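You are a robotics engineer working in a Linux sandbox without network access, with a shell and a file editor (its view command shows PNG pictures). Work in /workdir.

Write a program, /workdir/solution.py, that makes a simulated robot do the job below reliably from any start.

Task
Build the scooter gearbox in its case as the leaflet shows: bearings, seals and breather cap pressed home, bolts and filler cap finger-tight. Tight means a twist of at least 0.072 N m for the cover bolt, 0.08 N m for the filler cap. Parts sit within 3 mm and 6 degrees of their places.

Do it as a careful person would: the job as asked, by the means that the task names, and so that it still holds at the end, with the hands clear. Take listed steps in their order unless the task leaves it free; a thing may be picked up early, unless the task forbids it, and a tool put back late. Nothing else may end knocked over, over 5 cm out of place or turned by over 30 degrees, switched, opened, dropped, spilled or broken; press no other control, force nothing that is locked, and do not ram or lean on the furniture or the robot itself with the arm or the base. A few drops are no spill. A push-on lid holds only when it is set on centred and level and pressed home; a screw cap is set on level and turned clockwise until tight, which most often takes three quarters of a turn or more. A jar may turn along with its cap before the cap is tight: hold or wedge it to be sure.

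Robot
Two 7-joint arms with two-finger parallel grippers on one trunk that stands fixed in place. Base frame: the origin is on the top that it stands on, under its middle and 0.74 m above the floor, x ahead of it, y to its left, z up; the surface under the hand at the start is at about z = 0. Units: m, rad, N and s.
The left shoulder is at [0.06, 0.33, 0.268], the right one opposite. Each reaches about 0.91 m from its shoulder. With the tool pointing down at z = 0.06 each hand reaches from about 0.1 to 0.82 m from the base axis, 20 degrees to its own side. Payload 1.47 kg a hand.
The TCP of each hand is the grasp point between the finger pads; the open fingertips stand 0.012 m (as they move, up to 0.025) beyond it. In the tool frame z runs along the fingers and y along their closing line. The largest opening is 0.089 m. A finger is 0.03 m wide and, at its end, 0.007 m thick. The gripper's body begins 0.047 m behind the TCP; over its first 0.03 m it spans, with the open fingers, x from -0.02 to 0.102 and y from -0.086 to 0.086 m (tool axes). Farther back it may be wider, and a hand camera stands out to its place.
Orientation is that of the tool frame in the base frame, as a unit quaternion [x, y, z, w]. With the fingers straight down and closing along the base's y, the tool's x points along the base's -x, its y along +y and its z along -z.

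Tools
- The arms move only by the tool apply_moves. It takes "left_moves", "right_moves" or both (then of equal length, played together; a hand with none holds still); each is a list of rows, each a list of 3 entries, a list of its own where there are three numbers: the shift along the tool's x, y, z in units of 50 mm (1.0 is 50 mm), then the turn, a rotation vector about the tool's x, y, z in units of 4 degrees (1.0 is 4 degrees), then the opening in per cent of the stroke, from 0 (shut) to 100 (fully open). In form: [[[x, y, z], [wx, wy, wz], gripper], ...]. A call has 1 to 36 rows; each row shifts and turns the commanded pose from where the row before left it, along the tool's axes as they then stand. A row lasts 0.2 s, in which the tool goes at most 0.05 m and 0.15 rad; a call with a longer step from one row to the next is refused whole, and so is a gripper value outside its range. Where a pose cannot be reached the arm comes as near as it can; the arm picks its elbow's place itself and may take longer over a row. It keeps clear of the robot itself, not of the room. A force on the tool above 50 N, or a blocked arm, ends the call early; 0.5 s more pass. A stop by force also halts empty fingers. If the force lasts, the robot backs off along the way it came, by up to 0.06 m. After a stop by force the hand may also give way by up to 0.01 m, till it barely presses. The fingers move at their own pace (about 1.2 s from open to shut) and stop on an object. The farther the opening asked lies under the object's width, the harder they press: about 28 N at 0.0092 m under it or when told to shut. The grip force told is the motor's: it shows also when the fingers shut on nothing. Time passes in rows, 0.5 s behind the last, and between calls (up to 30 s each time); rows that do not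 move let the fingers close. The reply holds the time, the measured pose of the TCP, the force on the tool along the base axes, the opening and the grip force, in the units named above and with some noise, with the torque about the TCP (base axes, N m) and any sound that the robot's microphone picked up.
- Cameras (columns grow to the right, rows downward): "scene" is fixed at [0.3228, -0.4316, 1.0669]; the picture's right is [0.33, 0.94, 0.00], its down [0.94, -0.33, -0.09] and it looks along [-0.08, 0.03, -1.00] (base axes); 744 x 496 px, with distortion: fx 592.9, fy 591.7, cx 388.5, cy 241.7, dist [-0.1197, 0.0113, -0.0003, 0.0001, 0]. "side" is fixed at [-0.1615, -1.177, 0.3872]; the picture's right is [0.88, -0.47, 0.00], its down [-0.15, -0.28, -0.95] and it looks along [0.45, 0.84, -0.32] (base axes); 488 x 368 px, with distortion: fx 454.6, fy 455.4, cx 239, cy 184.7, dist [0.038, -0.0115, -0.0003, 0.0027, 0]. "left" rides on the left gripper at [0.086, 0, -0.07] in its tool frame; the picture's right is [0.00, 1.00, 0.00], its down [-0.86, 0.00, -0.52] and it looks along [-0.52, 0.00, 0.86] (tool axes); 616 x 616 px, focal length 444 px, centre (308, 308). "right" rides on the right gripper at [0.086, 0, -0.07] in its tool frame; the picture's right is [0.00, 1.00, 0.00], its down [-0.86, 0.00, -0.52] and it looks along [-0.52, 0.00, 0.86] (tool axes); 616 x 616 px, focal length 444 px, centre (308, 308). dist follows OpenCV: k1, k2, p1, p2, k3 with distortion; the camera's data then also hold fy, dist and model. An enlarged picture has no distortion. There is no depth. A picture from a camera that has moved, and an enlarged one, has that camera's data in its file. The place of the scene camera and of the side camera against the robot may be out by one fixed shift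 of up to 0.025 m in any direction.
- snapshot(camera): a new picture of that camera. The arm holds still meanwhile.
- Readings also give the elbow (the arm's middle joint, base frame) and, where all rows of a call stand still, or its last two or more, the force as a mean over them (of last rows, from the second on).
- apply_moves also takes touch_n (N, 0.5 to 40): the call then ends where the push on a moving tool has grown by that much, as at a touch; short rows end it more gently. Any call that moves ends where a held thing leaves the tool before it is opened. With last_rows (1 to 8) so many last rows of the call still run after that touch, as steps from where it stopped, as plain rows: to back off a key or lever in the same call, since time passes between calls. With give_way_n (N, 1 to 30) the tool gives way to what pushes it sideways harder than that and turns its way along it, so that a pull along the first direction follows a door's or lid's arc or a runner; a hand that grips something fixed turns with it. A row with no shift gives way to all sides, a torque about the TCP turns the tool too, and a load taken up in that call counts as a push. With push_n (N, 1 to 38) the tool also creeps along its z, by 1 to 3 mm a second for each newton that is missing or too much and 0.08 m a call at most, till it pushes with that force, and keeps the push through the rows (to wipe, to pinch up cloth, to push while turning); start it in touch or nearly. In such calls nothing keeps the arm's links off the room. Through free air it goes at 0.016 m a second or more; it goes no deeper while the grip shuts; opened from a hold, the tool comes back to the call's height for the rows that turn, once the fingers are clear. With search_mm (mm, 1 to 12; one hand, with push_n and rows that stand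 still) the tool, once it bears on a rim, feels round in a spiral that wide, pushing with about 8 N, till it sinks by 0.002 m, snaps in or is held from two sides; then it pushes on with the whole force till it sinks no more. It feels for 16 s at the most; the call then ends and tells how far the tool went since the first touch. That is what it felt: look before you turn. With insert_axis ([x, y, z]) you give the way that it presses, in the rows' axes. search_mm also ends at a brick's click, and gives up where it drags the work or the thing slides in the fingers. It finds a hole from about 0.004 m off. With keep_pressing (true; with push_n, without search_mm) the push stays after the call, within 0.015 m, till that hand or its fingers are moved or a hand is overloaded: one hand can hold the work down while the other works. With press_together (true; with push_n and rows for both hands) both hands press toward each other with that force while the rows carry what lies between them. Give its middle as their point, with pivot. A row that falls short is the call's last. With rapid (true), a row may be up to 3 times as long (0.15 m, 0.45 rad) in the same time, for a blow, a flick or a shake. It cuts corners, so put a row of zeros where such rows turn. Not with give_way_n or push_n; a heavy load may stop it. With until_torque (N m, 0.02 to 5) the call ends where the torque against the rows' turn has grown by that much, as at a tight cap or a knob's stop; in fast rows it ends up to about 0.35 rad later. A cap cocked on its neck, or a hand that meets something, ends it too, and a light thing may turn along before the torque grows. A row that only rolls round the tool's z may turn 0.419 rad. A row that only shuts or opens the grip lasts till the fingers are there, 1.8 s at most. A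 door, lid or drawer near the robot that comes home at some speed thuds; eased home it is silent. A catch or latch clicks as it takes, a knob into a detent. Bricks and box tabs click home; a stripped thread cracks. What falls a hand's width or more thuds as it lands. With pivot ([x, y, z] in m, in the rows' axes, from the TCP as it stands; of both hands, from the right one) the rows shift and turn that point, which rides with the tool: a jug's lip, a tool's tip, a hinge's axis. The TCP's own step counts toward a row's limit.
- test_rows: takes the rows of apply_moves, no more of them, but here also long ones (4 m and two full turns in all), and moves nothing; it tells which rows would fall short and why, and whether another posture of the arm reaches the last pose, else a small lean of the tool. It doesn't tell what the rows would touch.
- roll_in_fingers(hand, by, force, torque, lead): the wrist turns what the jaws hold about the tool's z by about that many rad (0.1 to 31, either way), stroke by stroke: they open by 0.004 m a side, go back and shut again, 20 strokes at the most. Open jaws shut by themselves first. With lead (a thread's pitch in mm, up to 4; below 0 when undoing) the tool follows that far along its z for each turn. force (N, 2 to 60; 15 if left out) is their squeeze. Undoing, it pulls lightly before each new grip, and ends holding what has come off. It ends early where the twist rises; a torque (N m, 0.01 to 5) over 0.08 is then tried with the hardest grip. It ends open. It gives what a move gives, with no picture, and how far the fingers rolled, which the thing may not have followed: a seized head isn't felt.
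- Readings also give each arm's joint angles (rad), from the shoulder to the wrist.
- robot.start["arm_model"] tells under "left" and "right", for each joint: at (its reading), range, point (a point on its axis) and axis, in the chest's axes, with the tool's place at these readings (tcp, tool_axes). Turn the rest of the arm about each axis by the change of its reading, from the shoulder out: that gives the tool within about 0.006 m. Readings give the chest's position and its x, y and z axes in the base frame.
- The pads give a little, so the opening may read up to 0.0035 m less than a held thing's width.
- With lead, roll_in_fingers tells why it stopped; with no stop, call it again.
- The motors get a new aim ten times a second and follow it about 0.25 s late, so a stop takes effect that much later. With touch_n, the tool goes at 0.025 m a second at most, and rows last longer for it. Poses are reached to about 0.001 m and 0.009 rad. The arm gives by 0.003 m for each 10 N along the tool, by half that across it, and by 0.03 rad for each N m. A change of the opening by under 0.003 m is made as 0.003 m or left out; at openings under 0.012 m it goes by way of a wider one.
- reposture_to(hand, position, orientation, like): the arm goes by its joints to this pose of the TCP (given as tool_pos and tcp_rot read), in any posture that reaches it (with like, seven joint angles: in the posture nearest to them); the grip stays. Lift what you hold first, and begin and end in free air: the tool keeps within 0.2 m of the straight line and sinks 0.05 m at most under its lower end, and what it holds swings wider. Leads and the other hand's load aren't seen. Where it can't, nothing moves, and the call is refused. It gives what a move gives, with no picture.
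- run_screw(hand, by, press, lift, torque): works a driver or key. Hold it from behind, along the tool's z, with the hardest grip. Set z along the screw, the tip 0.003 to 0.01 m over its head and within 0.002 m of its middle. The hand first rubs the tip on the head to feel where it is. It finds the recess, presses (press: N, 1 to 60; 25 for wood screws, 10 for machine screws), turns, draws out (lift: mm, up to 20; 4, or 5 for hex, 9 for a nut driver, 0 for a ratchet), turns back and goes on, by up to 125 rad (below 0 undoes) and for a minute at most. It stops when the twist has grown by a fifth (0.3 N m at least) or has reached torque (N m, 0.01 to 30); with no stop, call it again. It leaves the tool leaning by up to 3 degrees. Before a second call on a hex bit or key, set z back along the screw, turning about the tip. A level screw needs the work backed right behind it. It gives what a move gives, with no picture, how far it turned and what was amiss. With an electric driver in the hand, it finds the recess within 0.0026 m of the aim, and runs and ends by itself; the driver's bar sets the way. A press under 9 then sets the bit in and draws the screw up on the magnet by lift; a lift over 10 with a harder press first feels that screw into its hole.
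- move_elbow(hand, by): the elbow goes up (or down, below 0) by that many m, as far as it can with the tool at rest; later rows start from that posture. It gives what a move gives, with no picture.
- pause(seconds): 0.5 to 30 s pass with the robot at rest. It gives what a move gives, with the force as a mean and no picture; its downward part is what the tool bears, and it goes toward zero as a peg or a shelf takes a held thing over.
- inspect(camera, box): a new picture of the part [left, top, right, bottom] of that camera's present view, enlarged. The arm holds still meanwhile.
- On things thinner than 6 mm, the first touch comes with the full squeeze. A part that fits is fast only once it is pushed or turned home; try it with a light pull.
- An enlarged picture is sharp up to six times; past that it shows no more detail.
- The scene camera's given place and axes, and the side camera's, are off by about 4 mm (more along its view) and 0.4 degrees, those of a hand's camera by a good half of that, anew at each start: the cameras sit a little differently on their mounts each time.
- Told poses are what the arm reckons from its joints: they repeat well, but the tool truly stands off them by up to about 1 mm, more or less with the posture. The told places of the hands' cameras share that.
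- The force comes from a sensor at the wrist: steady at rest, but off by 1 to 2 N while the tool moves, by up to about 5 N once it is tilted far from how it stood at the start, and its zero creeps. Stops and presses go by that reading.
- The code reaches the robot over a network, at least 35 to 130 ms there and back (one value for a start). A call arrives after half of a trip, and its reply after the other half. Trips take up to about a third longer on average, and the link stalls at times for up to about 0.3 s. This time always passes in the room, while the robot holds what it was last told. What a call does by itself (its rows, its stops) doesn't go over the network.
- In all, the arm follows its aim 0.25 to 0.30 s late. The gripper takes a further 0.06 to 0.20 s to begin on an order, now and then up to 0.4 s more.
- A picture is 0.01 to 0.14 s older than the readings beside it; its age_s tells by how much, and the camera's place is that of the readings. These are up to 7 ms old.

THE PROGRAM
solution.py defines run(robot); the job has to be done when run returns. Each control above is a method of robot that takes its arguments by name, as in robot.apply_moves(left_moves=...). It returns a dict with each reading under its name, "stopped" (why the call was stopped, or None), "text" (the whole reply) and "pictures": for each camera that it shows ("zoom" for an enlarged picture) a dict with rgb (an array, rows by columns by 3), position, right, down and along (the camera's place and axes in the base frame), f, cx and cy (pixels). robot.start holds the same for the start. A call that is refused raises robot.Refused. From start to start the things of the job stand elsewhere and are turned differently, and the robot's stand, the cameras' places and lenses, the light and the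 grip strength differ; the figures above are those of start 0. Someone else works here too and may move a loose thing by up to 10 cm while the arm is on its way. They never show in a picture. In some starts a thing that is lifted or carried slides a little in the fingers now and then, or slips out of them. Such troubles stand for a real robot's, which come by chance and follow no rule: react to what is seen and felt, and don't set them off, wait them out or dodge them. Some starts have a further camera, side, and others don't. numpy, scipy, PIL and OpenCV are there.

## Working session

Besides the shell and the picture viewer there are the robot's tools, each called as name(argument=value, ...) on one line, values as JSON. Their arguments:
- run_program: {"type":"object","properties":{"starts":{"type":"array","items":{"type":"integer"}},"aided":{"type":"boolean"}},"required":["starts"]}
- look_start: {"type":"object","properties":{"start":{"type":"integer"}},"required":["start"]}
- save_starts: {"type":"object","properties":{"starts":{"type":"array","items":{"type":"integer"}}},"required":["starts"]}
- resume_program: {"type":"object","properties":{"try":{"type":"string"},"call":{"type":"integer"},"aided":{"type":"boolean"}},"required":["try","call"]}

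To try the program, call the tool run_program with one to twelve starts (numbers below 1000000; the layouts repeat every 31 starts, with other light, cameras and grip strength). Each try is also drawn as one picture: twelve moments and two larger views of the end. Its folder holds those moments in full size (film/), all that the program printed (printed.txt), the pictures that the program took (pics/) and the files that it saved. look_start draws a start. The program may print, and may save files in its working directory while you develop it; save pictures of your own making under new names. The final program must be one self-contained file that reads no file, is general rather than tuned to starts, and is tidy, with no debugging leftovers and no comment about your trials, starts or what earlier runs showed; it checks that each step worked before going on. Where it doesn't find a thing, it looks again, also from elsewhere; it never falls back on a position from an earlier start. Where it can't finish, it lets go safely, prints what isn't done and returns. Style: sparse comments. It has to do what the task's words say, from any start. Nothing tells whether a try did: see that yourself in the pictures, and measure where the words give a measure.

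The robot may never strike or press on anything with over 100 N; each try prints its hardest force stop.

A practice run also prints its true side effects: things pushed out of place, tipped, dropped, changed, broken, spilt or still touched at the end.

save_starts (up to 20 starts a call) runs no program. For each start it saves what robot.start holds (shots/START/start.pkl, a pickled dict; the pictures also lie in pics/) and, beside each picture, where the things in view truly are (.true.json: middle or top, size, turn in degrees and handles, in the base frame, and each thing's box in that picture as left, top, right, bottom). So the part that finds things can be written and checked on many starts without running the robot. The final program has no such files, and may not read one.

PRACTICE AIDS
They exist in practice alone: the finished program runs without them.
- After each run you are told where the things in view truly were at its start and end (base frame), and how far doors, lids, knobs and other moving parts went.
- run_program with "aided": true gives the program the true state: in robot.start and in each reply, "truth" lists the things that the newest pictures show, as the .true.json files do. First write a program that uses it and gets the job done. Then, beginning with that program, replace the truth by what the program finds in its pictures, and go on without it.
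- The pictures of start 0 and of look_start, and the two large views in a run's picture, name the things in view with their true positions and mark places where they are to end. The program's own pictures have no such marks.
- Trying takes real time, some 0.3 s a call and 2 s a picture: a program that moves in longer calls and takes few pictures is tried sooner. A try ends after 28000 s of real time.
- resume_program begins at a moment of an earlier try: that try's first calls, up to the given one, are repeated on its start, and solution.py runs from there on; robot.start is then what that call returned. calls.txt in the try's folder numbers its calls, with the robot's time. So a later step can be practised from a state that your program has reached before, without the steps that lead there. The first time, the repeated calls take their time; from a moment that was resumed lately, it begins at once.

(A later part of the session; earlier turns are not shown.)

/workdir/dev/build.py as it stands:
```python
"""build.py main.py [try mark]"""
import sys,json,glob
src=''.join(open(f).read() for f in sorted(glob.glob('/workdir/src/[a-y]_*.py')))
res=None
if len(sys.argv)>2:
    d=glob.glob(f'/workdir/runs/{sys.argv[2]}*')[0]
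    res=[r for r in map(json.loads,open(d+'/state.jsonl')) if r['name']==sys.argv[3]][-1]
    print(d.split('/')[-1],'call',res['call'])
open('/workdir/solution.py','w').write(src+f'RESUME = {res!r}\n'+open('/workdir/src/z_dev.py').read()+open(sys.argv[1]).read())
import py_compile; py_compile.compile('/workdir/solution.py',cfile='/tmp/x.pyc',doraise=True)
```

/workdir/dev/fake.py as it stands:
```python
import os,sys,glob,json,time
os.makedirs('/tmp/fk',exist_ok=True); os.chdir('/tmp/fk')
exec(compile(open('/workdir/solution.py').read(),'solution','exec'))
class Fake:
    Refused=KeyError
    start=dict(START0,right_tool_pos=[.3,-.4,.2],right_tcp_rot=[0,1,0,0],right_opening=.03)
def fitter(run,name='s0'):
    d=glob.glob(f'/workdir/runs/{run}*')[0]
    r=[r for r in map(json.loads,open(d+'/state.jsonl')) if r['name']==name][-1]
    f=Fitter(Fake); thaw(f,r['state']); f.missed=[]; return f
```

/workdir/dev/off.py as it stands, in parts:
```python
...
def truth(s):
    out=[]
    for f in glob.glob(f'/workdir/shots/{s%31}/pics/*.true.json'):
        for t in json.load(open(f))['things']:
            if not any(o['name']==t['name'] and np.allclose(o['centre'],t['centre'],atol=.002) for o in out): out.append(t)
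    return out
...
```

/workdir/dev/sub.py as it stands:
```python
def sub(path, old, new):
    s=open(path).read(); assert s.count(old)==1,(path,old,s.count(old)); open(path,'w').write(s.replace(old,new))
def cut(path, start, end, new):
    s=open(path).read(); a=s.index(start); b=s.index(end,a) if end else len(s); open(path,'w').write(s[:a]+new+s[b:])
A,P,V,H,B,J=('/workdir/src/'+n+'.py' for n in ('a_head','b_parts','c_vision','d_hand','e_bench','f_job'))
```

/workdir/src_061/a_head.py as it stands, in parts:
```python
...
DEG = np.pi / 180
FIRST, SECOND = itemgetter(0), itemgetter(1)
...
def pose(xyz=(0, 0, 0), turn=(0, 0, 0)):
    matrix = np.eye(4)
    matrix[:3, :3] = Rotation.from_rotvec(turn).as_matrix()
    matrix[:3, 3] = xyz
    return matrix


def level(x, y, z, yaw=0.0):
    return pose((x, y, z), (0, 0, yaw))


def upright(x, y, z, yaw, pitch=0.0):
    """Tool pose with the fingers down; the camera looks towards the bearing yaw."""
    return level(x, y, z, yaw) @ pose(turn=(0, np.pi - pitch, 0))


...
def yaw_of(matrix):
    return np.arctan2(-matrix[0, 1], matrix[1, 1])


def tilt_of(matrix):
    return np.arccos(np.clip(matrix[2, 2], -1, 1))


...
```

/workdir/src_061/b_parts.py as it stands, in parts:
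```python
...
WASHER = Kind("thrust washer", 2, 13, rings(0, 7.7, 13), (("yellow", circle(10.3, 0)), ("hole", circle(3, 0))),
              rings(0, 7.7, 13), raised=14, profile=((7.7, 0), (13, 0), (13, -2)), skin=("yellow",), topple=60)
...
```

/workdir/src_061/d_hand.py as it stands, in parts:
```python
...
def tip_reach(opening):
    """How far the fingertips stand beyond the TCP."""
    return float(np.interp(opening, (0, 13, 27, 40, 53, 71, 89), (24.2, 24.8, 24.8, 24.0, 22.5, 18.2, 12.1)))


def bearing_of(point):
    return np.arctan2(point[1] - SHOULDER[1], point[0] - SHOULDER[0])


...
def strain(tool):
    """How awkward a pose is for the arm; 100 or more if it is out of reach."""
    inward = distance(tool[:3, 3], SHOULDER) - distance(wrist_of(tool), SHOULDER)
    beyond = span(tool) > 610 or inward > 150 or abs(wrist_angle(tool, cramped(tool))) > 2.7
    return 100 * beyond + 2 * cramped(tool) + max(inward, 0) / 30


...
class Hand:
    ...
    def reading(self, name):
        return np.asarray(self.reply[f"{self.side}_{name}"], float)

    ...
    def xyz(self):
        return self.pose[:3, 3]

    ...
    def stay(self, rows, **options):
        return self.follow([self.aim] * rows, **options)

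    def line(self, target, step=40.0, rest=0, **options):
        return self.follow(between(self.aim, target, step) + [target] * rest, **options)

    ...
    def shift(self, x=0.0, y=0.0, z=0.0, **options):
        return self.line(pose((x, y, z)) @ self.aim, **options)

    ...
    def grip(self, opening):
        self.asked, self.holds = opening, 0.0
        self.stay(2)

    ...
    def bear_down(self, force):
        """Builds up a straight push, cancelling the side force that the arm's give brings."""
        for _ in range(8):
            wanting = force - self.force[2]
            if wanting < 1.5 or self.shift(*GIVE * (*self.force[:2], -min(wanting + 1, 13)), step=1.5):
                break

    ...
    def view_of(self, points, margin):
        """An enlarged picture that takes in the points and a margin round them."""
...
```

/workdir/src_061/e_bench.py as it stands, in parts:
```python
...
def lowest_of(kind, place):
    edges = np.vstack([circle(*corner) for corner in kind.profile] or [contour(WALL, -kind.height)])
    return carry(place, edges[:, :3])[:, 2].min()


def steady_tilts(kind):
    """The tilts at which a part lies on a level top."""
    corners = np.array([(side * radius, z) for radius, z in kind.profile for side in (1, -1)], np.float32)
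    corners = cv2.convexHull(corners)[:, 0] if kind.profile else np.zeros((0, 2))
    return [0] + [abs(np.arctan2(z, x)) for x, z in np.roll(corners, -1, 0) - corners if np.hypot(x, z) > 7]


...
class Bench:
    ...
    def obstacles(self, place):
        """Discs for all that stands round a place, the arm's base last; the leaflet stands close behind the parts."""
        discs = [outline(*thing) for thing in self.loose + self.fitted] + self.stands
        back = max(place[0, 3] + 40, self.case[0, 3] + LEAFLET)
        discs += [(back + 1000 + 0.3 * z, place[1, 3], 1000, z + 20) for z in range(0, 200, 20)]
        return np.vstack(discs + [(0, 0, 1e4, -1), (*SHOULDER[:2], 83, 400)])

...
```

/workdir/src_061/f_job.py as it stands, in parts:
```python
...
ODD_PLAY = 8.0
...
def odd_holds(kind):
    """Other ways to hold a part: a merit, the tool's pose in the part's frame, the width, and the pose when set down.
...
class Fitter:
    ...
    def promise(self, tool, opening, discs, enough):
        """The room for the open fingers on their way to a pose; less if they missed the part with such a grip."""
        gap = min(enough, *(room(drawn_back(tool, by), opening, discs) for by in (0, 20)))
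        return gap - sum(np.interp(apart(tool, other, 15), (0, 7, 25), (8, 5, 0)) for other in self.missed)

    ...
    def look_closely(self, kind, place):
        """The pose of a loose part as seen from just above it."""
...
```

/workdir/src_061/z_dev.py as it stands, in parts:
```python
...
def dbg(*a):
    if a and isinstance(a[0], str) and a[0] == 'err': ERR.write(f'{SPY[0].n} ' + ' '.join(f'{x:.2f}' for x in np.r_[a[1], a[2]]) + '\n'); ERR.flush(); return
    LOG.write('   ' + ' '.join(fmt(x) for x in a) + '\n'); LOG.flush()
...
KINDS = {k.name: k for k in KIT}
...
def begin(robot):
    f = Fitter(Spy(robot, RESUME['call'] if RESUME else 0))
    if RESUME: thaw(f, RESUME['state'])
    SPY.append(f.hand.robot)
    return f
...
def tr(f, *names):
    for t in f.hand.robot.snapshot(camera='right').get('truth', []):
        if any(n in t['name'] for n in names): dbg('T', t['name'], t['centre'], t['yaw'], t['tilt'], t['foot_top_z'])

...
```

```bash
cd /workdir && cat > /tmp/t3.py <<'E'
exec(open('/workdir/dev/fake.py').read())
f=fitter('052_start720','s15')
b=f.bench
b.loose=[]
kinds=[KINDS[n] for n in sys.argv[1:]]
for kind in kinds:
  for tilt in sorted({round(t/DEG,1) for t in steady_tilts(kind) if 45*DEG<t<135*DEG}):
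    for spot in ((140,-620),):
      print(kind.name,tilt,spot)
      for off in range(0,181,30):
        place=level(*spot,0,bearing_of(spot)+off*DEG)@pose(turn=(0,tilt*DEG,0))@pose((0,0,kind.height/2)); place=pose((0,0,-lowest_of(kind,place)))@place
        discs=b.obstacles(place)
        spins = [level(0, 0, 0, turn * DEG + np.arctan2(place[2, 1], place[2, 0])) for turn in (0,10,-10,180,170,190)]
        g=[[],[]]
        for spin, (merit, hold, width, rest) in product(spins, odd_holds(kind)):
            tool = place @ spin @ hold
            if tool[2, 2] < -0.45 and abs(tool[2, 1]) < 0.6:
                m=merit - 2 * (1 + tool[2, 2]) - 4 * abs(tool[2, 1])-strain(tool)
                g[int(tilt_of(rest)>.7)].append((m,tool,width,hold,rest))
        out=[]
        for gg in g:
            best=(-999,0,0,0,0)
            for m,tool,width,hold,rest in sorted(gg,key=FIRST,reverse=True):
                if m+12>best[0]:
                    p=f.promise(tool,width+ODD_PLAY,discs,6)
                    best=max(best,(m+2*p,p,180-tilt_of(tool)/DEG,180-tilt_of(rest@hold)/DEG,width,tilt_of(rest)/DEG))
            out.append(np.round(best,1))
        print('  ',off,*out)
E
(python /tmp/t3.py bolt dowel "breather cap" > /tmp/o1.txt &  python /tmp/t3.py "filler cap" "input shaft" "output shaft" > /tmp/o2.txt; wait); cat /tmp/o1.txt /tmp/o2.txt
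```

```text
bolt 79.7 (140, -620)
   0 [-1.2 -0.1 19.7 60.  13.8  0. ] [ 6.6  6.   0.3 10.  14.9 90. ]
   30 [-1.2 -0.1 19.7 60.  13.8  0. ] [ 6.7  6.   0.3 10.  14.9 90. ]
   60 [15.3  6.  59.7 20.  14.4  0. ] [ 7.   6.  10.3  0.  13.3 90. ]
   90 [12.1  6.  50.3 30.  13.   0. ] [ 7.7  6.  10.3  0.  13.3 90. ]
   120 [-9.  -5.3 50.3 30.  14.8  0. ] [ 7.7  6.  10.3  0.  13.3 90. ]
   150 [-17.7  -7.   49.7  30.   14.8   0. ] [ 7.7  6.  10.3  0.  13.3 90. ]
   180 [-6.  -0.1 19.7 60.  13.8  0. ] [ 7.7  6.  10.3  0.  13.3 90. ]
bolt 101.4 (140, -620)
   0 [-118.2  -59.7   41.4   60.    15.     0. ] [ 7.5  6.  11.4  0.  13.3 90. ]
   30 [-118.2  -59.7   41.4   60.    15.     0. ] [ 7.5  6.  11.4  0.  13.3 90. ]
   60 [-52.  -26.4  61.4  40.   14.6   0. ] [ 7.5  6.  11.4  0.  13.3 90. ]
   90 [-52.  -26.4  61.4  40.   14.6   0. ] [ 7.5  6.  11.4  0.  13.3 90. ]
   120 [-78.4 -39.5  61.4  40.   14.6   0. ] [ 6.9  6.  11.4  0.  13.3 90. ]
   150 [-83.3 -38.2  62.   40.   14.6   0. ] [ 6.5  6.   1.4 10.  14.9 90. ]
   180 [-161.2  -26.4   61.4   40.    14.6    0. ] [ 6.5  6.   1.4 10.  14.9 90. ]
dowel 90.0 (140, -620)
   0 [ 6.1  3.5 20.  54.  12.  16. ] [ 7.7  6.   0.   0.  12.  90. ]
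   30 [ 6.1  3.5 20.  54.  12.  16. ] [ 7.7  6.   0.   0.  12.  90. ]
   60 [14.1  6.  60.  22.  12.   8. ] [ 7.7  6.   0.   0.  12.  90. ]
   90 [14.1  6.  60.  22.  12.   8. ] [ 7.7  6.   0.   0.  12.  90. ]
   120 [ 9.7  6.  40.  34.  12.  16. ] [ 7.7  6.   0.   0.  12.  90. ]
   150 [ 5.  6. 40. 34. 12. 16.] [ 7.7  6.   0.   0.  12.  90. ]
   180 [ 1.3  3.5 20.  54.  12.  16. ] [ 7.7  6.   0.   0.  12.  90. ]
breather cap 90.0 (140, -620)
   0 [ 9.6  6.  20.  54.  15.  16. ] [ 7.7  6.   0.   0.  15.  90. ]
   30 [ 9.6  6.  20.  54.  15.  16. ] [ 7.7  6.   0.   0.  15.  90. ]
   60 [14.  6. 60. 14. 15. 16.] [ 7.7  6.   0.   0.  15.  90. ]
   90 [14.  6. 60. 14. 15. 16.] [ 7.7  6.   0.   0.  15.  90. ]
   120 [ 1.7  2.4 50.7 24.  15.  16. ] [ 7.7  6.   0.   0.  15.  90. ]
   150 [-3.   2.8 50.  24.  15.  16. ] [ 7.7  6.   0.   0.  15.  90. ]
   180 [ 4.8  6.  20.  54.  15.  16. ] [ 7.7  6.   0.   0.  15.  90. ]
filler cap 46.7 (140, -620)
   0 [18.4  6.  36.7 10.  24.6  0. ] [ 4.8  6.   3.3 40.  24.6 90. ]
   30 [18.4  6.  36.7 10.  24.6  0. ] [ 5.6  6.   3.3 40.  24.6 90. ]
   60 [18.4  6.  36.7 10.  24.6  0. ] [ 6.7  6.  34.4 10.  24.6 90. ]
   90 [18.4  6.  36.7 10.  24.6  0. ] [ 7.3  6.  33.3 10.  24.6 90. ]
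   120 [17.3  6.  17.8 30.  24.6  0. ] [ 7.3  6.  33.3 10.  24.6 90. ]
   150 [16.6  6.   3.3 50.  24.6  0. ] [ 7.3  6.  33.3 10.  24.6 90. ]
   180 [16.   6.   6.7 32.  24.6  8. ] [ 7.3  6.  33.3 10.  24.6 90. ]
filler cap 90.0 (140, -620)
   0 [15.3  6.  30.  60.  24.6  0. ] [ 7.7  6.   0.   0.  24.6 90. ]
   30 [15.3  6.  30.  60.  24.6  0. ] [ 7.7  6.   0.   0.  24.6 90. ]
   60 [15.6  6.  60.  22.  24.6  8. ] [ 7.7  6.   0.   0.  24.6 90. ]
   90 [15.6  6.  60.  22.  24.6  8. ] [ 7.7  6.   0.   0.  24.6 90. ]
   120 [13.5  6.  41.  34.  24.6 16. ] [ 7.7  6.   0.   0.  24.6 90. ]
   150 [ 8.7  6.  40.  34.  24.6 16. ] [ 7.7  6.   0.   0.  24.6 90. ]
   180 [ 9.5  6.  20.  62.  24.6  8. ] [ 7.7  6.   0.   0.  24.6 90. ]
input shaft 54.2 (140, -620)
   0 [18.2  6.  34.2 20.  14.7  0. ] [ 5.   6.  15.8 20.  14.7 90. ]
   30 [18.2  6.  34.2 20.  14.7  0. ] [ 5.7  6.  10.2 30.  14.7 90. ]
   60 [18.2  6.  34.2 20.  14.7  0. ] [ 6.7  6.  27.4 10.  14.7 90. ]
   90 [18.2  6.  34.2 20.  14.7  0. ] [ 7.4  6.  25.8 10.  14.7 90. ]
   120 [17.7  6.  44.2 10.  14.7  0. ] [ 7.4  6.  25.8 10.  14.7 90. ]
   150 [16.1  6.   4.2 50.  14.7  0. ] [ 7.4  6.  25.8 10.  14.7 90. ]
   180 [16.   6.   4.2 50.  14.7  0. ] [ 7.4  6.  25.8 10.  14.7 90. ]
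input shaft 90.0 (140, -620)
   0 [14.5  6.  30.  60.  14.7  0. ] [ 7.7  6.   0.   0.  14.7 90. ]
   30 [14.5  6.  30.  60.  14.7  0. ] [ 7.7  6.   0.   0.  14.7 90. ]
   60 [16.2  6.  60.  30.  14.7  0. ] [ 7.7  6.   0.   0.  14.7 90. ]
   90 [15.   6.  60.  30.  14.7  0. ] [ 7.7  6.   0.   0.  14.7 90. ]
   120 [ 8.7  5.1 50.7 40.  14.7  0. ] [ 7.7  6.   0.   0.  14.7 90. ]
   150 [ 6.8  6.  50.  40.  14.7  0. ] [ 7.7  6.   0.   0.  14.7 90. ]
   180 [ 8.4  6.  30.  60.  14.7  0. ] [ 7.7  6.   0.   0.  14.7 90. ]
input shaft 93.3 (140, -620)
   0 [14.1  6.  33.3 60.  14.7  0. ] [ 7.7  6.   3.3  0.  14.7 90. ]
   30 [14.1  6.  33.3 60.  14.7  0. ] [ 7.7  6.   3.3  0.  14.7 90. ]
   60 [15.5  6.  53.3 40.  14.7  0. ] [ 7.7  6.   3.3  0.  14.7 90. ]
   90 [14.6  6.  53.3 40.  14.7  0. ] [ 7.7  6.   3.3  0.  14.7 90. ]
   120 [-1.5 -0.9 34.6 60.  14.7  0. ] [ 7.6  6.   6.7 10.  14.7 90. ]
   150 [-7.8 -0.9 34.6 60.  14.7  0. ] [ 7.6  6.   6.7 10.  14.7 90. ]
   180 [ 7.6  6.  33.3 60.  14.7  0. ] [ 7.6  6.   6.7 10.  14.7 90. ]
output shaft 59.1 (140, -620)
   0 [18.   6.  39.1 20.  16.6  0. ] [ 5.7  6.  10.9 20.  16.6 90. ]
   30 [18.   6.  39.1 20.  16.6  0. ] [ 6.1  6.  14.1 20.  16.6 90. ]
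   60 [18.   6.  39.1 20.  16.6  0. ] [ 6.8  6.  22.9 10.  16.6 90. ]
   90 [18.   6.  39.1 20.  16.6  0. ] [ 7.5  6.  20.9 10.  16.6 90. ]
   120 [17.5  6.  39.1 20.  16.6  0. ] [ 7.5  6.  20.9 10.  16.6 90. ]
   150 [15.7  6.  12.2 50.  16.6  0. ] [ 7.5  6.  20.9 10.  16.6 90. ]
   180 [15.6  6.   0.9 60.  16.6  0. ] [ 7.5  6.  20.9 10.  16.6 90. ]
output shaft 90.0 (140, -620)
   0 [15.   6.  30.  60.  16.6  0. ] [ 7.7  6.   0.   0.  16.6 90. ]
   30 [15.   6.  30.  60.  16.6  0. ] [ 7.7  6.   0.   0.  16.6 90. ]
   60 [16.2  6.  60.  30.  16.6  0. ] [ 7.7  6.   0.   0.  16.6 90. ]
   90 [14.5  6.  50.  40.  16.6  0. ] [ 7.7  6.   0.   0.  16.6 90. ]
   120 [ 9.6  4.2 41.  50.  16.6  0. ] [ 7.7  6.   0.   0.  16.6 90. ]
   150 [ 7.5  5.5 41.  50.  16.6  0. ] [ 7.7  6.   0.   0.  16.6 90. ]
   180 [ 8.9  6.  30.  60.  16.6  0. ] [ 7.7  6.   0.   0.  16.6 90. ]
output shaft 93.1 (140, -620)
   0 [14.1  6.  33.1 60.  16.6  0. ] [ 7.7  6.   3.1  0.  16.6 90. ]
   30 [14.1  6.  33.1 60.  16.6  0. ] [ 7.7  6.   3.1  0.  16.6 90. ]
   60 [15.8  6.  63.1 30.  16.6  0. ] [ 7.7  6.   3.1  0.  16.6 90. ]
   90 [14.4  6.  63.1 30.  19.5  0. ] [ 7.7  6.   3.1  0.  16.6 90. ]
   120 [ 4.4  2.7 44.1 50.  16.6  0. ] [ 7.6  6.   6.9 10.  16.6 90. ]
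   150 [ 1.7  2.7 44.1 50.  16.6  0. ] [ 7.6  6.   6.9 10.  16.6 90. ]
   180 [ 7.6  6.  33.1 60.  16.6  0. ] [ 7.6  6.   6.9 10.  16.6 90. ]
```

```bash
cd /workdir && for r in 058 059 060; do echo == $r; cat runs/${r}_start769/printed.txt | head -5; tail -32 runs/${r}_start769/log.txt | sed -E 's/ w=\[ *-?0\. +-?0\. +-?0\. *\]//; s/apply_ //; s/ +/ /g' | cut -c1-170; done | tail -90; tail -32 runs/060_start769/solution.py
```

```text
563 r2 d=[0. 0. 0.] g=88.8 -> t=814 p=[ 286.9 -756.2 259.6] yaw=45.8 tilt=[-10.3 -10.5] F=[-0.5 0.3 -0.1] T=[-0.02 -0.06 0.02] o=88.8/0
564 inspec box=[169, 315, 272, 418]
 second [ 415.03 -732.2 3.54] 0.00 57.49
565 repost -> t=817 p=[ 369.9 -763.3 260.5] yaw=125.6 tilt=[ 8.7 -11.7] F=[-0.3 0.2 -0.1] T=[-0.03 -0.03 0.01] o=88.8/0
566 r2 d=[0. 0. 0.] g=88.8 -> t=818 p=[ 369.9 -763.1 260.3] yaw=125.4 tilt=[ 8.6 -11.8] F=[-0.1 0. 0.1] T=[ 0.02 -0.01 0.01] o=88.8/0
567 inspec box=[186, 187, 289, 290]
 second [ 418.25 -732.84 -10.24] 0.00 54.87
568 repost -> t=821 p=[ 334.4 -334.4 260.2] yaw=-87.5 tilt=[-0.7 14.7] F=[-0.1 0. 0. ] T=[ 0.01 0. -0.01] o=88.8/0
569 r2 d=[0. 0. 0.] g=88.8 -> t=822 p=[ 334.7 -334.6 260.3] yaw=-87.7 tilt=[-0.8 14.8] F=[-0.1 0.1 -0.1] T=[-0.01 0. -0.01] o=88.8/0
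570 inspec box=[204, 73, 413, 282]
571 repost -> t=825 p=[ 383.7 -543.3 260.2] yaw=-123.6 tilt=[ 8.2 12.3] F=[-0.3 0.1 0.3] T=[-0.01 -0.01 -0.01] o=88.8/0
572 r2 d=[0. 0. 0.] g=88.8 -> t=826 p=[ 383.6 -543.4 260.1] yaw=-123.6 tilt=[ 8.3 12.3] F=[-0.4 0.3 0.1] T=[-0.04 -0.04 -0.01] o=88.8/0
573 inspec box=[354, 0, 576, 222]
574 repost -> t=829 p=[ 46.5 -600.5 259.7] yaw=-179.0 tilt=[15.2 0.1] F=[0. 0.4 0. ] T=[-0.03 0.02 0. ] o=88.8/0
575 r2 d=[0. 0. 0.] g=88.8 -> t=830 p=[ 46.8 -600.8 260.1] yaw=-178.8 tilt=[14.8 0.4] F=[-0.2 0.1 0.2] T=[-0.01 -0.01 0. ] o=88.8/0
576 inspec box=[204, 72, 413, 281]
577 repost -> t=832 p=[ 174.2 -527.7 259.9] yaw=-143.9 tilt=[11.9 8.9] F=[-0.4 0.2 0.1] T=[-0.03 -0.05 -0.01] o=88.8/0
578 r2 d=[0. 0. 0.] g=88.8 -> t=834 p=[ 174.2 -527.7 259.9] yaw=-143.9 tilt=[11.9 8.9] F=[-0.3 0.3 -0.1] T=[-0.04 -0.02 -0.01] o=88.8/0
579 inspec box=[0, 88, 272, 360]
 found [ 330.98 -489.75 1. ] 0.00
 GAVE UP misses
580 r7 d=[ 7.8 0. -29. ] g=88.8 -> t=837 p=[ 174.3 -527.1 290.1] yaw=-143.4 tilt=[11.8 8.9] F=[-0.4 0. 0.2] T=[ 0. -0.03 0. ] o=88.8/0
581 r1 d=[0. 0. 0.] g=88.8 -> t=837 p=[ 174.2 -527.1 289.9] yaw=-143.4 tilt=[11.7 9. ] F=[-0.3 0.1 0.1] T=[-0.02 -0.03 -0.01] o=88.8/0
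===== s8 at call 581
== 059
347 r2 d=[0. 0. 0.] g=34.0 -> t=506 p=[ 329.6 -480.4 32.9] yaw=-178.2 tilt=[-0.3 -0. ] F=[-0.4 0.3 1.3] T=[ 0.01 -0.05 0. ] o=34.0/0
348 r2 d=[ 0. 0. -45.] g=34.0 -> t=507 p=[ 329.2 -480.3 77.8] yaw=-178.2 tilt=[-0.2 -0. ] F=[-0.5 0.3 0.5] T=[-0.04 -0.07 -0.01] o=34.0/0
349 r2 d=[0. 0. 0.] g=34.0 -> t=508 p=[ 329.3 -480.2 77.5] yaw=-178.2 tilt=[-0.3 -0. ] F=[-0.5 0.2 0.3] T=[-0.02 -0.07 -0.01] o=34.0/0
350 inspec box=[236, 228, 380, 372]
 look thrust washer [ 0.79 -0.29 0. ] -14.00 0.00 0.97
351 r4 d=[ 0.7 0.3 45.2] g=34.0 -> t=509 p=[ 329.8 -480.8 32.8] yaw=-178.2 tilt=[-0.3 -0. ] F=[0.1 0.1 0.4] T=[ 0. -0.02 0. ] o=34.0/0
352 r7 d=[ 0. 0. 10.] g=34.0 touch_n=2 -> t=510 p=[ 329.7 -480.8 32.8] yaw=-178.2 tilt=[-0.3 -0. ] F=[-0.5 0.2 0.8] T=[-0.01 -0.05 0. ] o=34.0/0 STOP stopped in row 2 (ri
353 r2 d=[0. 0. 0.] g=0.0 -> t=512 p=[ 329.6 -480.8 32.7] yaw=-178.2 tilt=[-0.3 -0. ] F=[-0.2 0.1 0.2] T=[ 0. -0.03 0.01] o=0.0/22
 RESULT 2 0.00 8.50 [-0.2 0.1 0.2]
354 r5 d=[ 0. 0. -12.] g=0.0 -> t=513 p=[ 330.1 -481. 45.3] yaw=-178.2 tilt=[-0.3 -0. ] F=[-0.1 0.5 0.2] T=[-0.06 -0.01 -0.01] o=0.0/23
355 snapsh
 T thrust washer [0.33, -0.48, 0.001] 153.00 0 [0.0, 0.002]
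 LIFTED 0.00
356 r3 d=[0. 0. 8.] g=0.0 touch_n=2 -> t=514 p=[ 330.6 -480.7 37. ] yaw=-178.2 tilt=[-0.3 -0. ] F=[ 0.1 -0.1 0.3] T=[0.03 0.02 0. ] o=0.0/23
357 r2 d=[0. 0. 0.] g=34.0 -> t=516 p=[ 330.7 -480.7 36.9] yaw=-178.2 tilt=[-0.3 -0. ] F=[-0.2 0.1 0.2] T=[ 0.01 -0.03 0. ] o=34.0/0
358 r2 d=[ 0. 0. -45.] g=34.0 -> t=517 p=[ 330.2 -480.4 82. ] yaw=-178.1 tilt=[-0.1 -0.2] F=[-0.2 0.1 0.1] T=[-0.01 -0.03 -0.01] o=34.0/0
359 r2 d=[0. 0. 0.] g=34.0 -> t=518 p=[ 330.4 -480.5 81.7] yaw=-178.1 tilt=[-0.1 -0.1] F=[-0.5 0.2 0.2] T=[-0.02 -0.07 -0.01] o=34.0/0
360 inspec box=[237, 225, 377, 365]
 look thrust washer [-0.12 0.19 0. ] -14.00 0.00 0.98
361 r4 d=[ 0.2 -0.2 49.4] w=[ 0. 0. -0.1] g=34.0 -> t=520 p=[ 330.4 -480.2 33. ] yaw=-178.1 tilt=[-0.2 -0.1] F=[-0.2 0.2 1.5] T=[-0.02 -0.01 0. ] o=34.0/0
362 r7 d=[ 0. 0. 10.] g=34.0 touch_n=2 -> t=520 p=[ 330.4 -480.2 33. ] yaw=-178.1 tilt=[-0.2 -0.1] F=[ 0.2 -0.1 0.7] T=[ 0.03 0.01 -0.01] o=34.0/0 STOP stopped in row 2 (
363 r2 d=[0. 0. 2.5] g=34.0 -> t=521 p=[ 330.4 -480.4 32.9] yaw=-177.9 tilt=[-0.3 -0. ] F=[-1.6 0.7 5.9] T=[0.07 0.11 0.01] o=34.0/1
364 r1 d=[-0.2 -0.1 0.9] g=34.0 -> t=522 p=[ 330.5 -480.4 32.9] yaw=-178.1 tilt=[-0.3 -0. ] F=[-2.4 1.3 8.6] T=[ 0.1 0.19 -0.01] o=34.0/1
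365 r2 d=[0. 0. 0.] g=0.0 -> t=524 p=[ 330.6 -481.5 32.5] yaw=-177.9 tilt=[-0.2 -0. ] F=[-1.1 -0.1 8.6] T=[-0.02 0.1 0. ] o=0.0/20
 RESULT 8 0.00 8.30 [-1.1 -0.1 8.6]
366 r5 d=[ 0. 0. -12.] g=0.0 -> t=525 p=[ 329.7 -480.6 41.2] yaw=-177.9 tilt=[-0.1 0.1] F=[-0.2 0.2 0.3] T=[-0.02 -0.03 -0.01] o=0.0/21
367 snapsh
 T thrust washer [0.33, -0.48, 0.001] 153.00 0 [0.0, 0.002]
 LIFTED 0.00
368 r3 d=[0. 0. 8.] g=0.0 touch_n=2 -> t=527 p=[ 329.8 -480.6 33.5] yaw=-177.9 tilt=[-0.1 0.1] F=[-0.2 -0.2 0.2] T=[ 0.05 -0.03 0. ] o=0.0/21
369 r2 d=[0. 0. 0.] g=34.0 -> t=528 p=[ 329.8 -480.6 33.4] yaw=-177.9 tilt=[-0.1 0.1] F=[-0.3 0.1 0.3] T=[-0.01 -0.04 0. ] o=34.0/0
370 r2 d=[ 0. 0. -45.] g=34.0 -> t=529 p=[ 329.9 -480.7 79.1] yaw=-178.1 tilt=[0. 0.] F=[ 0.3 -0.1 0.7] T=[ 0.03 0.04 -0.01] o=34.0/0
== 060
346 r2 d=[0. 0. 0.] g=34.0 -> t=505 p=[ 341.7 -474.6 26.9] yaw=-179.1 tilt=[0. 0.] F=[-0.4 0.3 1. ] T=[-0.02 -0.01 0. ] o=34.0/0 || stops so far: 1, the hardest at 51 N
347 r2 d=[ 0.1 0. -45. ] g=34.0 -> t=506 p=[ 341.6 -474.2 72.1] yaw=-179.1 tilt=[0.1 0. ] F=[-0.2 0. 0.3] T=[ 0.02 -0.02 -0.01] o=34.0/0 || stops so far: 1, the hardest a
348 r2 d=[0. 0. 0.] g=34.0 -> t=507 p=[ 341.6 -474.2 71.8] yaw=-179.1 tilt=[0. 0.] F=[-0.2 -0.1 0.1] T=[ 0.03 -0.03 -0.01] o=34.0/0 || stops so far: 1, the hardest at 51 
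349 inspec box=[233, 235, 381, 383]
 look thrust washer [-10.37 6.2 0. ] -14.00 0.00 0.97
350 r3 d=[-2.3 -6.4 39.6] w=[ 0. -0.1 0. ] g=34.0 -> t=508 p=[ 338.5 -468.3 32.1] yaw=-179.1 tilt=[0. 0.] F=[-0.3 0. 0.2] T=[ 0.02 -0.03 0. ] o=34.0/0 || stops so far: 1,
351 r7 d=[ 0. 0. 10.] g=34.0 touch_n=2 -> t=510 p=[ 338.9 -468.5 24.8] yaw=-179.1 tilt=[0. 0.] F=[-0.2 0. 0.1] T=[ 0.01 -0.04 0. ] o=34.0/0 STOP stopped in row 7 (right h
352 r1 d=[-0. -0. 0.9] g=34.0 -> t=511 p=[ 338.9 -468.5 24.8] yaw=-179.1 tilt=[0. 0.] F=[-1.1 0.5 3. ] T=[0.01 0. 0. ] o=34.0/0 || stops so far: 1, the hardest at 51 N
353 r2 d=[0. 0. 0.] g=0.0 -> t=513 p=[ 339.6 -468.6 26.4] yaw=-179.1 tilt=[0. 0.] F=[-1.1 0.5 7. ] T=[ 0.04 0.04 -0.01] o=0.0/22 || stops so far: 1, the hardest at 51 N
 RESULT 2 0.00 2.20 [-1.1 0.5 7. ]
354 r5 d=[ 0. 0. -12.] g=0.0 -> t=514 p=[ 338.6 -468.3 32. ] yaw=-179.1 tilt=[0. 0.] F=[-0.3 -0.1 -0.2] T=[ 0.02 -0.03 0. ] o=0.0/23 STOP stopped in row 4 (right hand): t
355 snapsh
 T thrust washer [0.331, -0.469, 0.001] 152.00 0 [0.0, 0.002]
 LIFTED 0.00
356 r3 d=[0. 0. 8.] g=0.0 touch_n=2 -> t=516 p=[ 339.1 -468.6 26.6] yaw=-179.1 tilt=[0. 0.] F=[-0.2 0.1 0.3] T=[ 0. -0.02 0. ] o=0.0/22 STOP stopped in row 3 (right hand)
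357 r2 d=[0. 0. 0.] g=34.0 -> t=517 p=[ 338.7 -468.4 26.7] yaw=-179.1 tilt=[0. 0.] F=[0.1 0.2 1.1] T=[-0.02 -0.02 -0.01] o=34.0/0 || stops so far: 1, the hardest at 51 N
358 r2 d=[ 0. 0. -45.] g=34.0 -> t=518 p=[ 338.8 -468.4 72.1] yaw=-179.1 tilt=[ 0.1 -0.1] F=[0. 0.1 0.3] T=[ 0. 0. -0.01] o=34.0/0 || stops so far: 1, the hardest at 51 N
359 r2 d=[0. 0. 0.] g=34.0 -> t=519 p=[ 338.6 -468.6 71.4] yaw=-179.1 tilt=[0. 0.] F=[-0.2 0.2 -0.1] T=[-0.02 -0.03 0. ] o=34.0/0 || stops so far: 1, the hardest at 51 N
360 inspec box=[233, 235, 381, 383]
 look thrust washer [-6.95 5.63 0. ] -14.00 0.00 0.98
361 r3 d=[ 0.5 -5. 39.2] g=34.0 -> t=520 p=[ 339.4 -463.4 32.1] yaw=-179.1 tilt=[0. 0.] F=[-0.1 0.3 0.3] T=[-0.02 -0.02 0. ] o=34.0/0 || stops so far: 1, the hardest at 5
362 r7 d=[ 0. 0. 10.] g=34.0 touch_n=2 -> t=522 p=[ 339.2 -463.5 25. ] yaw=-179.1 tilt=[0. 0.] F=[-0.1 0.3 0.6] T=[-0.01 -0.03 -0.01] o=34.0/0 STOP stopped in row 7 (righ
363 r2 d=[-0. -0. 2.5] g=34.0 -> t=523 p=[ 339.2 -463.7 24.9] yaw=-179.1 tilt=[0. 0.] F=[-3.3 1.2 9.1] T=[ 0.06 0.04 -0.01] o=34.0/1 || stops so far: 1, the hardest at 51
364 r2 d=[0. 0. 0.] g=0.0 -> t=525 p=[ 340.3 -463.7 26.2] yaw=-179.1 tilt=[0.1 0. ] F=[-2.2 1.8 13.1] T=[0.04 0.05 0. ] o=0.0/22 || stops so far: 1, the hardest at 51 N
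 RESULT 8 0.00 2.00 [-2.2 1.8 13.1]
365 r5 d=[ 0. 0. -12.] g=0.0 -> t=526 p=[ 339.1 -463.4 33. ] yaw=-179.1 tilt=[0.1 0. ] F=[-0.2 0.2 -0.1] T=[-0.01 -0.03 0. ] o=0.0/22 STOP stopped in row 5 (right hand): 
366 snapsh
 T thrust washer [0.332, -0.464, 0.001] 153.00 0 [0.0, 0.002]
 LIFTED 0.00
367 r3 d=[0. 0. 8.] g=0.0 touch_n=2 -> t=528 p=[ 339.2 -463.4 26.7] yaw=-179.1 tilt=[0. 0.] F=[0.2 0.1 0.5] T=[-0.01 0.01 0. ] o=0.0/22 STOP stopped in row 3 (right hand)
368 r2 d=[0. 0. 0.] g=34.0 -> t=529 p=[ 339.1 -463.4 26.9] yaw=-179.1 tilt=[0. 0.] F=[-0.3 0.4 1.2] T=[-0.05 -0.01 -0.01] o=34.0/0 || stops so far: 1, the hardest at 51 N
369 r2 d=[ 0. 0. -45.] g=34.0 -> t=530 p=[ 338.5 -463. 71.5] yaw=-179.1 tilt=[0.1 0. ] F=[-0.3 -0.2 -0.1] T=[ 0.05 -0.05 0. ] o=34.0/0 || stops so far: 1, the hardest at 
    path = list(path[:cut + 3]) + [path[min(cut + 2, len(path) - 1)]] * 2
    poses = [self.aim] + path
    rows = [[list(np.round(s[:3, 3] / 50, 6)), list(np.round(turn_of(s) / (4 * DEG), 6)), 0.0 if i < cut else min(100.0, (self.holds + 12) / .888)]
            for i, s in enumerate(inverse(a) @ b for a, b in zip(poses, poses[1:]))]
    holds, self.holds = self.holds, 0.0
    self.use('apply_moves', right_moves=rows[:36]); self.aim = self.pose
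    self.use('apply_moves', right_moves=[[[0, 0, 0], [0, 0, 0], min(100.0, (holds + 12) / .888)]] * 3)
    self.asked = self.opening
    dbg('DROPPED', poses[min(cut + 2, len(poses) - 1)][:3, 3])
    self.holds = 999; self.stay(1)
Hand.follow = follow
def dice(robot):
    return np.random.default_rng(zlib.crc32(robot.start['pictures']['scene']['rgb'].tobytes()))
def run(robot):
    f = begin(robot); hand = f.hand
    hand.aim = hand.pose; hand.asked = 34; hand.holds = 0
    hand.shift(z=45)
    for force, yaw in ((4, 0), (8, 0), (14, 0), (2, 0), (8, 0)):
        hand.grip(34)
        place = f.look_closely(WASHER, level(*hand.xyz[:2], 2))
        tool = upright(*place[:2, 3] + (8, 0), tip_reach(34), yaw_of(hand.pose))
        hand.line(pose((0, 0, 8)) @ tool, step=15)
        hand.line(pose((0, 0, -2)) @ tool, step=1.5, touch_n=2)
        hand.bear_down(force)
        hand.grip(0)
        dbg('RESULT', force, hand.opening, hand.tips, hand.force)
        hand.shift(z=12, step=3)
        tr(f, 'washer')
        dbg('LIFTED', hand.opening)
        hand.shift(z=-8, step=3, touch_n=2)
        hand.grip(34)
        hand.shift(z=45)
```

```bash
cd /workdir && head -8 runs/060_start769/log.txt | cut -c1-200; grep -n "^RESUME" runs/060_start769/solution.py | cut -c1-80; wc -l runs/060_start769/calls.txt runs/059_start769/calls.txt runs/058_start769/calls.txt; head -3 runs/060_start769/calls.txt; tail -3 runs/060_start769/calls.txt; grep -c "^[0-9]" runs/060_start769/log.txt runs/059_start769/log.txt; python - <<'E'
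exec(open('/workdir/dev/off.py').read())
for t in truth(769):
    if t['centre'][1]<0.05: print(t['name'],np.round(1000*np.array(t['centre'])))
E
```

```text
313 apply_ r2 d=[  0.   0. -45.] w=[0. 0. 0.] g=34.0 -> t=470 p=[ 339.  -480.    69.5] yaw=-178.6 tilt=[0. 0.] F=[-0.4  0.1 -0.2] T=[ 0.   -0.07 -0.01] o=34.0/0
314 apply_ r2 d=[0. 0. 0.] w=[0. 0. 0.] g=34.0 -> t=471 p=[ 339.2 -480.1   69.3] yaw=-178.6 tilt=[-0.1 -0. ] F=[-0.4  0.1 -0.2] T=[ 0.01 -0.06 -0.01] o=34.0/0
315 inspec box=[233, 237, 383, 387]
   look thrust washer [-8.99 -0.2   0.  ] -14.00 0.00 0.97
316 apply_ r3 d=[-1.3  0.1 37.6] w=[0. 0. 0.] g=34.0 -> t=472 p=[ 338.1 -480.3   32. ] yaw=-178.6 tilt=[-0.1 -0. ] F=[-0.5  0.1  0.4] T=[ 0.01 -0.08  0.  ] o=34.0/0
317 apply_ r7 d=[ 0.  0. 10.] w=[0. 0. 0.] g=34.0 touch_n=2 -> t=474 p=[ 338.2 -480.    24.8] yaw=-178.6 tilt=[0. 0.] F=[-0.6  0.4  0.8] T=[-0.03 -0.04 -0.01] o=34.0/0 STOP stopped in row 7 (right han
318 apply_ r1 d=[-0.1 -0.1  1.3] w=[0. 0. 0.] g=34.0 -> t=475 p=[ 338.3 -480.    24.8] yaw=-178.6 tilt=[0. 0.] F=[-1.4  0.8  3.2] T=[-0.04 -0.05 -0.01] o=34.0/0
319 apply_ r2 d=[0. 0. 0.] w=[0. 0. 0.] g=0.0 -> t=477 p=[ 338.2 -479.8   26.2] yaw=-178.5 tilt=[0. 0.] F=[-1.9  1.4  9.4] T=[ 0.04 -0.01  0.  ] o=0.0/22
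1979:RESUME = {'name': 's7', 'call': 312, 'state': 'eJytWgdUFNnSHoIJE+a8omJWzK65
  409 runs/060_start769/calls.txt
  410 runs/059_start769/calls.txt
  581 runs/058_start769/calls.txt
 1400 total
1 1.0 s apply_moves
2 2.9 s apply_moves
3 4.0 s reposture_to
407 527.8 s apply_moves
408 529.4 s apply_moves
409 530.3 s apply_moves
runs/060_start769/log.txt:57
runs/059_start769/log.txt:58
input shaft [ 418. -358.   47.]
countershaft [ 399. -441.   32.]
output shaft [ 380. -524.   52.]
final gear [ 260. -630.   11.]
thrust washer [ 366. -603.   15.]
hollow dowel [ 116. -607.    9.]
hollow dowel [ 152. -750.    9.]
case gasket [ 385. -145.   13.]
gearbox cover [ 207. -137.    9.]
small ball bearing [  73. -546.    5.]
medium ball bearing [ 115. -662.    6.]
large ball bearing [  43. -636.    6.]
cover bolt [ 404. -657.   18.]
cover bolt [ 406. -693.   18.]
cover bolt [ 407. -729.   18.]
cover bolt [ 409. -765.   18.]
```

```bash
cd /workdir && cat > dev/wash2.py <<'E'
def run(robot):
    f = begin(robot); hand = f.hand
    hand.aim = hand.pose; hand.asked = 34; hand.holds = 0
    hand.shift(z=45, rest=1)
    place = f.look_closely(WASHER, level(*hand.xyz[:2], 2))
    yaw = yaw_of(hand.pose)
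    hand.grip(0)
    tool = upright(*place[:2, 3] + (3, 0), 2 + tip_reach(0), yaw)
    hand.line(pose((0, 0, 8)) @ tool, step=15)
    hand.line(pose((0, 0, -2)) @ tool, step=1.5, touch_n=2)
    hand.bear_down(6)
    hand.shift(y=-95, step=8); hand.bear_down(6)
    hand.shift(x=-70, y=-50, step=8)
    hand.shift(z=45, rest=1)
    tr(f, 'washer')
    at = hand.xyz[:2]
    for pitch, force, asked in ((0, 2, 25.7), (0, 2, 25.2), (0, 2, 24.5), (0, 6, 25.5), (50, 2, 25.5), (50, 2, 24.5), (20, 2, 25.3)):
        hand.grip(34)
        hand.line(upright(*at, 70, yaw), rest=1)
        place = f.look_closely(WASHER, level(*at, 2)); at = place[:2, 3]
        tool = upright(*at, 0, yaw, -pitch * DEG) @ pose((14 * bool(pitch), 0, -tip_reach(30)))
        hand.grip(30)
        hand.line(pose((0, 0, 8)) @ tool, step=15, rest=1)
        hand.line(pose((0, 0, -4)) @ tool, step=1.5, touch_n=2)
        hand.bear_down(force + 1.5)
        hand.grip(asked); hand.stay(2)
        dbg('RESULT', pitch, force, asked, hand.opening, hand.xyz - tool[:3, 3], hand.force, hand.reading('grip_force'))
        hand.view_of([(*at, 0)], 25)
        hand.shift(z=8, step=2)
        tr(f, 'washer')
        dbg('LIFTED', hand.opening, hand.reading('grip_force'))
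        hand.shift(z=-6, step=3, touch_n=2)
        hand.grip(34)
        hand.shift(z=30)
E
python dev/build.py dev/wash2.py 053_start769 s7
```

```text
053_start769 call 312
```

resume_program(try="058_start769", call=352, aided=true)

```text
start 769: the program crashed; ended at 486 s after 14 calls; force stops 0; side effects: none; picture: runs/062_start769/film.png
truly, at the start (base frame, m): input shaft middle [0.418, -0.358, 0.047], turned -103.0 degrees; countershaft middle [0.399, -0.441, 0.032], turned -103.0 degrees; output shaft middle [0.38, -0.524, 0.052], turned -103.0 degrees; final gear middle [0.26, -0.63, 0.011], turned -67.0 degrees; thrust washer middle [0.366, -0.603, 0.015], turned -95.0 degrees; hollow dowel middle [0.116, -0.607, 0.009], turned -106.0 degrees; hollow dowel middle [0.153, -0.75, 0.009], turned -120.0 degrees; case gasket middle [0.385, -0.145, 0.013], turned -90.0 degrees; gearbox cover middle [0.207, -0.137, 0.009], turned -101.0 degrees; small ball bearing middle [0.074, -0.546, 0.005], turned -74.0 degrees; medium ball bearing middle [0.115, -0.662, 0.006], turned -114.0 degrees; large ball bearing middle [0.043, -0.636, 0.006], turned -80.0 degrees; cover bolt middle [0.404, -0.657, 0.018], turned -87.0 degrees; cover bolt middle [0.406, -0.693, 0.018], turned -87.0 degrees; cover bolt middle [0.408, -0.729, 0.018], turned -87.0 degrees; cover bolt middle [0.409, -0.765, 0.018], turned -87.0 degrees
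truly, at the end (base frame, m): input shaft middle [0.24, -0.373, 0.059], turned -113.0 degrees; countershaft middle [0.24, -0.423, 0.045], turned -110.0 degrees; output shaft middle [0.24, -0.477, 0.066], turned -113.0 degrees; final gear middle [0.24, -0.477, 0.054], turned -50.0 degrees; thrust washer middle [0.333, -0.52, 0.001], turned 149.0 degrees; hollow dowel middle [0.116, -0.607, 0.009], turned -106.0 degrees; hollow dowel middle [0.153, -0.75, 0.009], turned -120.0 degrees; case gasket middle [0.385, -0.145, 0.013], turned -90.0 degrees; gearbox cover middle [0.207, -0.137, 0.009], turned -101.0 degrees; small ball bearing middle [0.24, -0.373, 0.021], turned -4.0 degrees; cover bolt middle [0.404, -0.657, 0.018], turned -87.0 degrees; cover bolt middle [0.406, -0.693, 0.018], turned -87.0 degrees; cover bolt middle [0.408, -0.729, 0.018], turned -87.0 degrees; cover bolt middle [0.409, -0.765, 0.018], turned -87.0 degrees; small oil seal middle [0.44, -0.607, 0.005], turned -103.0 degrees; large oil seal middle [0.34, -0.719, 0.005], turned -87.0 degrees
Traceback (most recent call last):
  File "solution.py", line 2118, in run
    place = f.look_closely(WASHER, level(*at, 2)); at = place[:2, 3]
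  File "solution.py", line 1502, in look_closely
    raise Trouble(f"the {kind.name} is no longer where it was")
<run_path>.Trouble: the thrust washer is no longer where it was
```

```bash
cd /workdir && grep "^   " runs/062_start769/log.txt | cut -c1-170
```

```text
   look thrust washer [-8.76 -0.41  0.  ] -14.00 0.00 0.99
   T thrust washer [0.333, -0.52, 0.001] 149.00 0 [0.0, 0.002]
   look thrust washer [1.17 0.35 0.  ] -14.00 0.00 0.20
```

```bash
cd /workdir && tail -12 runs/062_start769/log.txt | sed -E 's/ w=\[ *-?0\. +-?0\. +-?0\. *\]//; s/apply_ //; s/ +/ /g' | cut -c1-170; python - <<'E'
exec(open('/workdir/dev/sub.py').read())
cut('/workdir/dev/wash2.py',"    place = f.look_closely(WASHER, level(*hand.xyz[:2], 2))","    for pitch, force","""    yaw = yaw_of(hand.pose); at = hand.xyz[:2]
    for move in ((0, -30), (0, -30), (-5, -30), (-20, -20), (-25, -15), (-25, -15)):
        hand.grip(34)
        hand.line(upright(*at, 70, yaw), rest=1)
        place = f.look_closely(WASHER, level(*at, 2))
        hand.grip(0)
        tool = upright(*place[:2, 3] + (1, 0), 2 + tip_reach(0), yaw)
        hand.line(pose((0, 0, 8)) @ tool, step=15)
        hand.line(pose((0, 0, -2)) @ tool, step=1.5, touch_n=2)
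        hand.bear_down(6)
        hand.shift(*move, step=4)
        at = hand.xyz[:2]
        hand.shift(z=45)
        tr(f, 'washer')
    yaw = -90 * DEG
""")
E
python dev/build.py dev/wash2.py 053_start769 s7
```

```text
317 r7 d=[ 0. 0. 10.] g=0.0 touch_n=2 -> t=475 p=[ 333.2 -480.6 26.7] yaw=-178.6 tilt=[-0.1 -0. ] F=[-0.3 0.5 0.4] T=[-0.05 -0.05 -0.01] o=0.0/22 STOP stopped in row 7 (r
318 r2 d=[-0. -0.1 2. ] g=0.0 -> t=476 p=[ 333.7 -480.9 26.5] yaw=-178.6 tilt=[ 0.1 -0.1] F=[-0.8 0.3 5.1] T=[-0.05 -0.01 -0.02] o=0.0/22
319 r12 d=[-2.3 95. 0. ] g=0.0 -> t=479 p=[ 332.9 -575.4 24.7] yaw=-178.6 tilt=[-0.1 -0. ] F=[-0.4 0.4 -0.1] T=[-0.05 -0.06 0. ] o=0.0/22
320 r2 d=[-0.1 -0.1 2.1] g=0.0 -> t=480 p=[ 332.9 -575.3 24.7] yaw=-178.5 tilt=[0. 0.] F=[-1.9 1.9 5.6] T=[-0.01 -0.03 0.01] o=0.0/22
321 r11 d=[-71.2 48.3 0. ] g=0.0 -> t=482 p=[ 263.3 -625.5 24.7] yaw=-178.6 tilt=[0. 0.] F=[2.9 2.4 5.9] T=[-0.01 -0.04 -0.01] o=0.0/22
322 r3 d=[ 0. 0. -45.] g=0.0 -> t=484 p=[ 262.8 -625.5 66.9] yaw=-178.6 tilt=[0. 0.] F=[-0.2 0.2 0.1] T=[-0.02 -0.03 -0.01] o=0.0/22
323 snapsh
 T thrust washer [0.333, -0.52, 0.001] 149.00 0 [0.0, 0.002]
324 r2 d=[0. 0. 0.] g=34.0 -> t=485 p=[ 262.9 -625.5 66.8] yaw=-178.6 tilt=[0. 0.] F=[-0.2 0.2 -0.1] T=[-0.02 -0.04 -0.01] o=34.0/0
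325 r2 d=[-0.2 0.2 -2.4] g=34.0 -> t=486 p=[ 262.4 -625.4 69.5] yaw=-178.6 tilt=[0. 0.] F=[-0.2 0.2 -0.1] T=[-0.02 -0.02 0. ] o=34.0/0
326 inspec box=[233, 236, 383, 386]
 look thrust washer [1.17 0.35 0. ] -14.00 0.00 0.20
053_start769 call 312
```

resume_program(try="058_start769", call=352, aided=true)

```text
start 769: the program crashed; ended at 483 s after 14 calls; force stops 0; side effects: none; picture: runs/063_start769/film.png
truly, at the start (base frame, m): input shaft middle [0.418, -0.358, 0.047], turned -103.0 degrees; countershaft middle [0.399, -0.441, 0.032], turned -103.0 degrees; output shaft middle [0.38, -0.524, 0.052], turned -103.0 degrees; final gear middle [0.26, -0.63, 0.011], turned -67.0 degrees; thrust washer middle [0.366, -0.603, 0.015], turned -95.0 degrees; hollow dowel middle [0.116, -0.607, 0.009], turned -106.0 degrees; hollow dowel middle [0.153, -0.75, 0.009], turned -120.0 degrees; case gasket middle [0.385, -0.145, 0.013], turned -90.0 degrees; gearbox cover middle [0.207, -0.137, 0.009], turned -101.0 degrees; small ball bearing middle [0.074, -0.546, 0.005], turned -74.0 degrees; medium ball bearing middle [0.115, -0.662, 0.006], turned -114.0 degrees; large ball bearing middle [0.043, -0.636, 0.006], turned -80.0 degrees; cover bolt middle [0.404, -0.657, 0.018], turned -87.0 degrees; cover bolt middle [0.406, -0.693, 0.018], turned -87.0 degrees; cover bolt middle [0.408, -0.729, 0.018], turned -87.0 degrees; cover bolt middle [0.409, -0.765, 0.018], turned -87.0 degrees
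truly, at the end (base frame, m): input shaft middle [0.24, -0.373, 0.059], turned -113.0 degrees; countershaft middle [0.24, -0.423, 0.045], turned -110.0 degrees; output shaft middle [0.24, -0.477, 0.066], turned -113.0 degrees; final gear middle [0.24, -0.477, 0.054], turned -50.0 degrees; thrust washer middle [0.33, -0.48, 0.001], turned 153.0 degrees; hollow dowel middle [0.116, -0.607, 0.009], turned -106.0 degrees; hollow dowel middle [0.153, -0.75, 0.009], turned -120.0 degrees; case gasket middle [0.385, -0.145, 0.013], turned -90.0 degrees; gearbox cover middle [0.207, -0.137, 0.009], turned -101.0 degrees; small ball bearing middle [0.24, -0.373, 0.021], turned -4.0 degrees; cover bolt middle [0.404, -0.657, 0.018], turned -87.0 degrees; cover bolt middle [0.406, -0.693, 0.018], turned -87.0 degrees; cover bolt middle [0.408, -0.729, 0.018], turned -87.0 degrees; cover bolt middle [0.409, -0.765, 0.018], turned -87.0 degrees; small oil seal middle [0.44, -0.607, 0.005], turned -103.0 degrees; large oil seal middle [0.34, -0.719, 0.005], turned -87.0 degrees
Traceback (most recent call last):
  File "solution.py", line 2107, in run
    place = f.look_closely(WASHER, level(*at, 2))
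  File "solution.py", line 1502, in look_closely
    raise Trouble(f"the {kind.name} is no longer where it was")
<run_path>.Trouble: the thrust washer is no longer where it was
```

```bash
cd /workdir && grep "^   " runs/063_start769/log.txt | cut -c1-170
```

```text
   look thrust washer [-8.88 -0.42  0.  ] -14.00 0.00 0.97
   T thrust washer [0.33, -0.48, 0.001] 153.00 0 [0.0, 0.002]
   look thrust washer [ 1.23 -0.03  0.  ] -14.00 0.00 0.31
```

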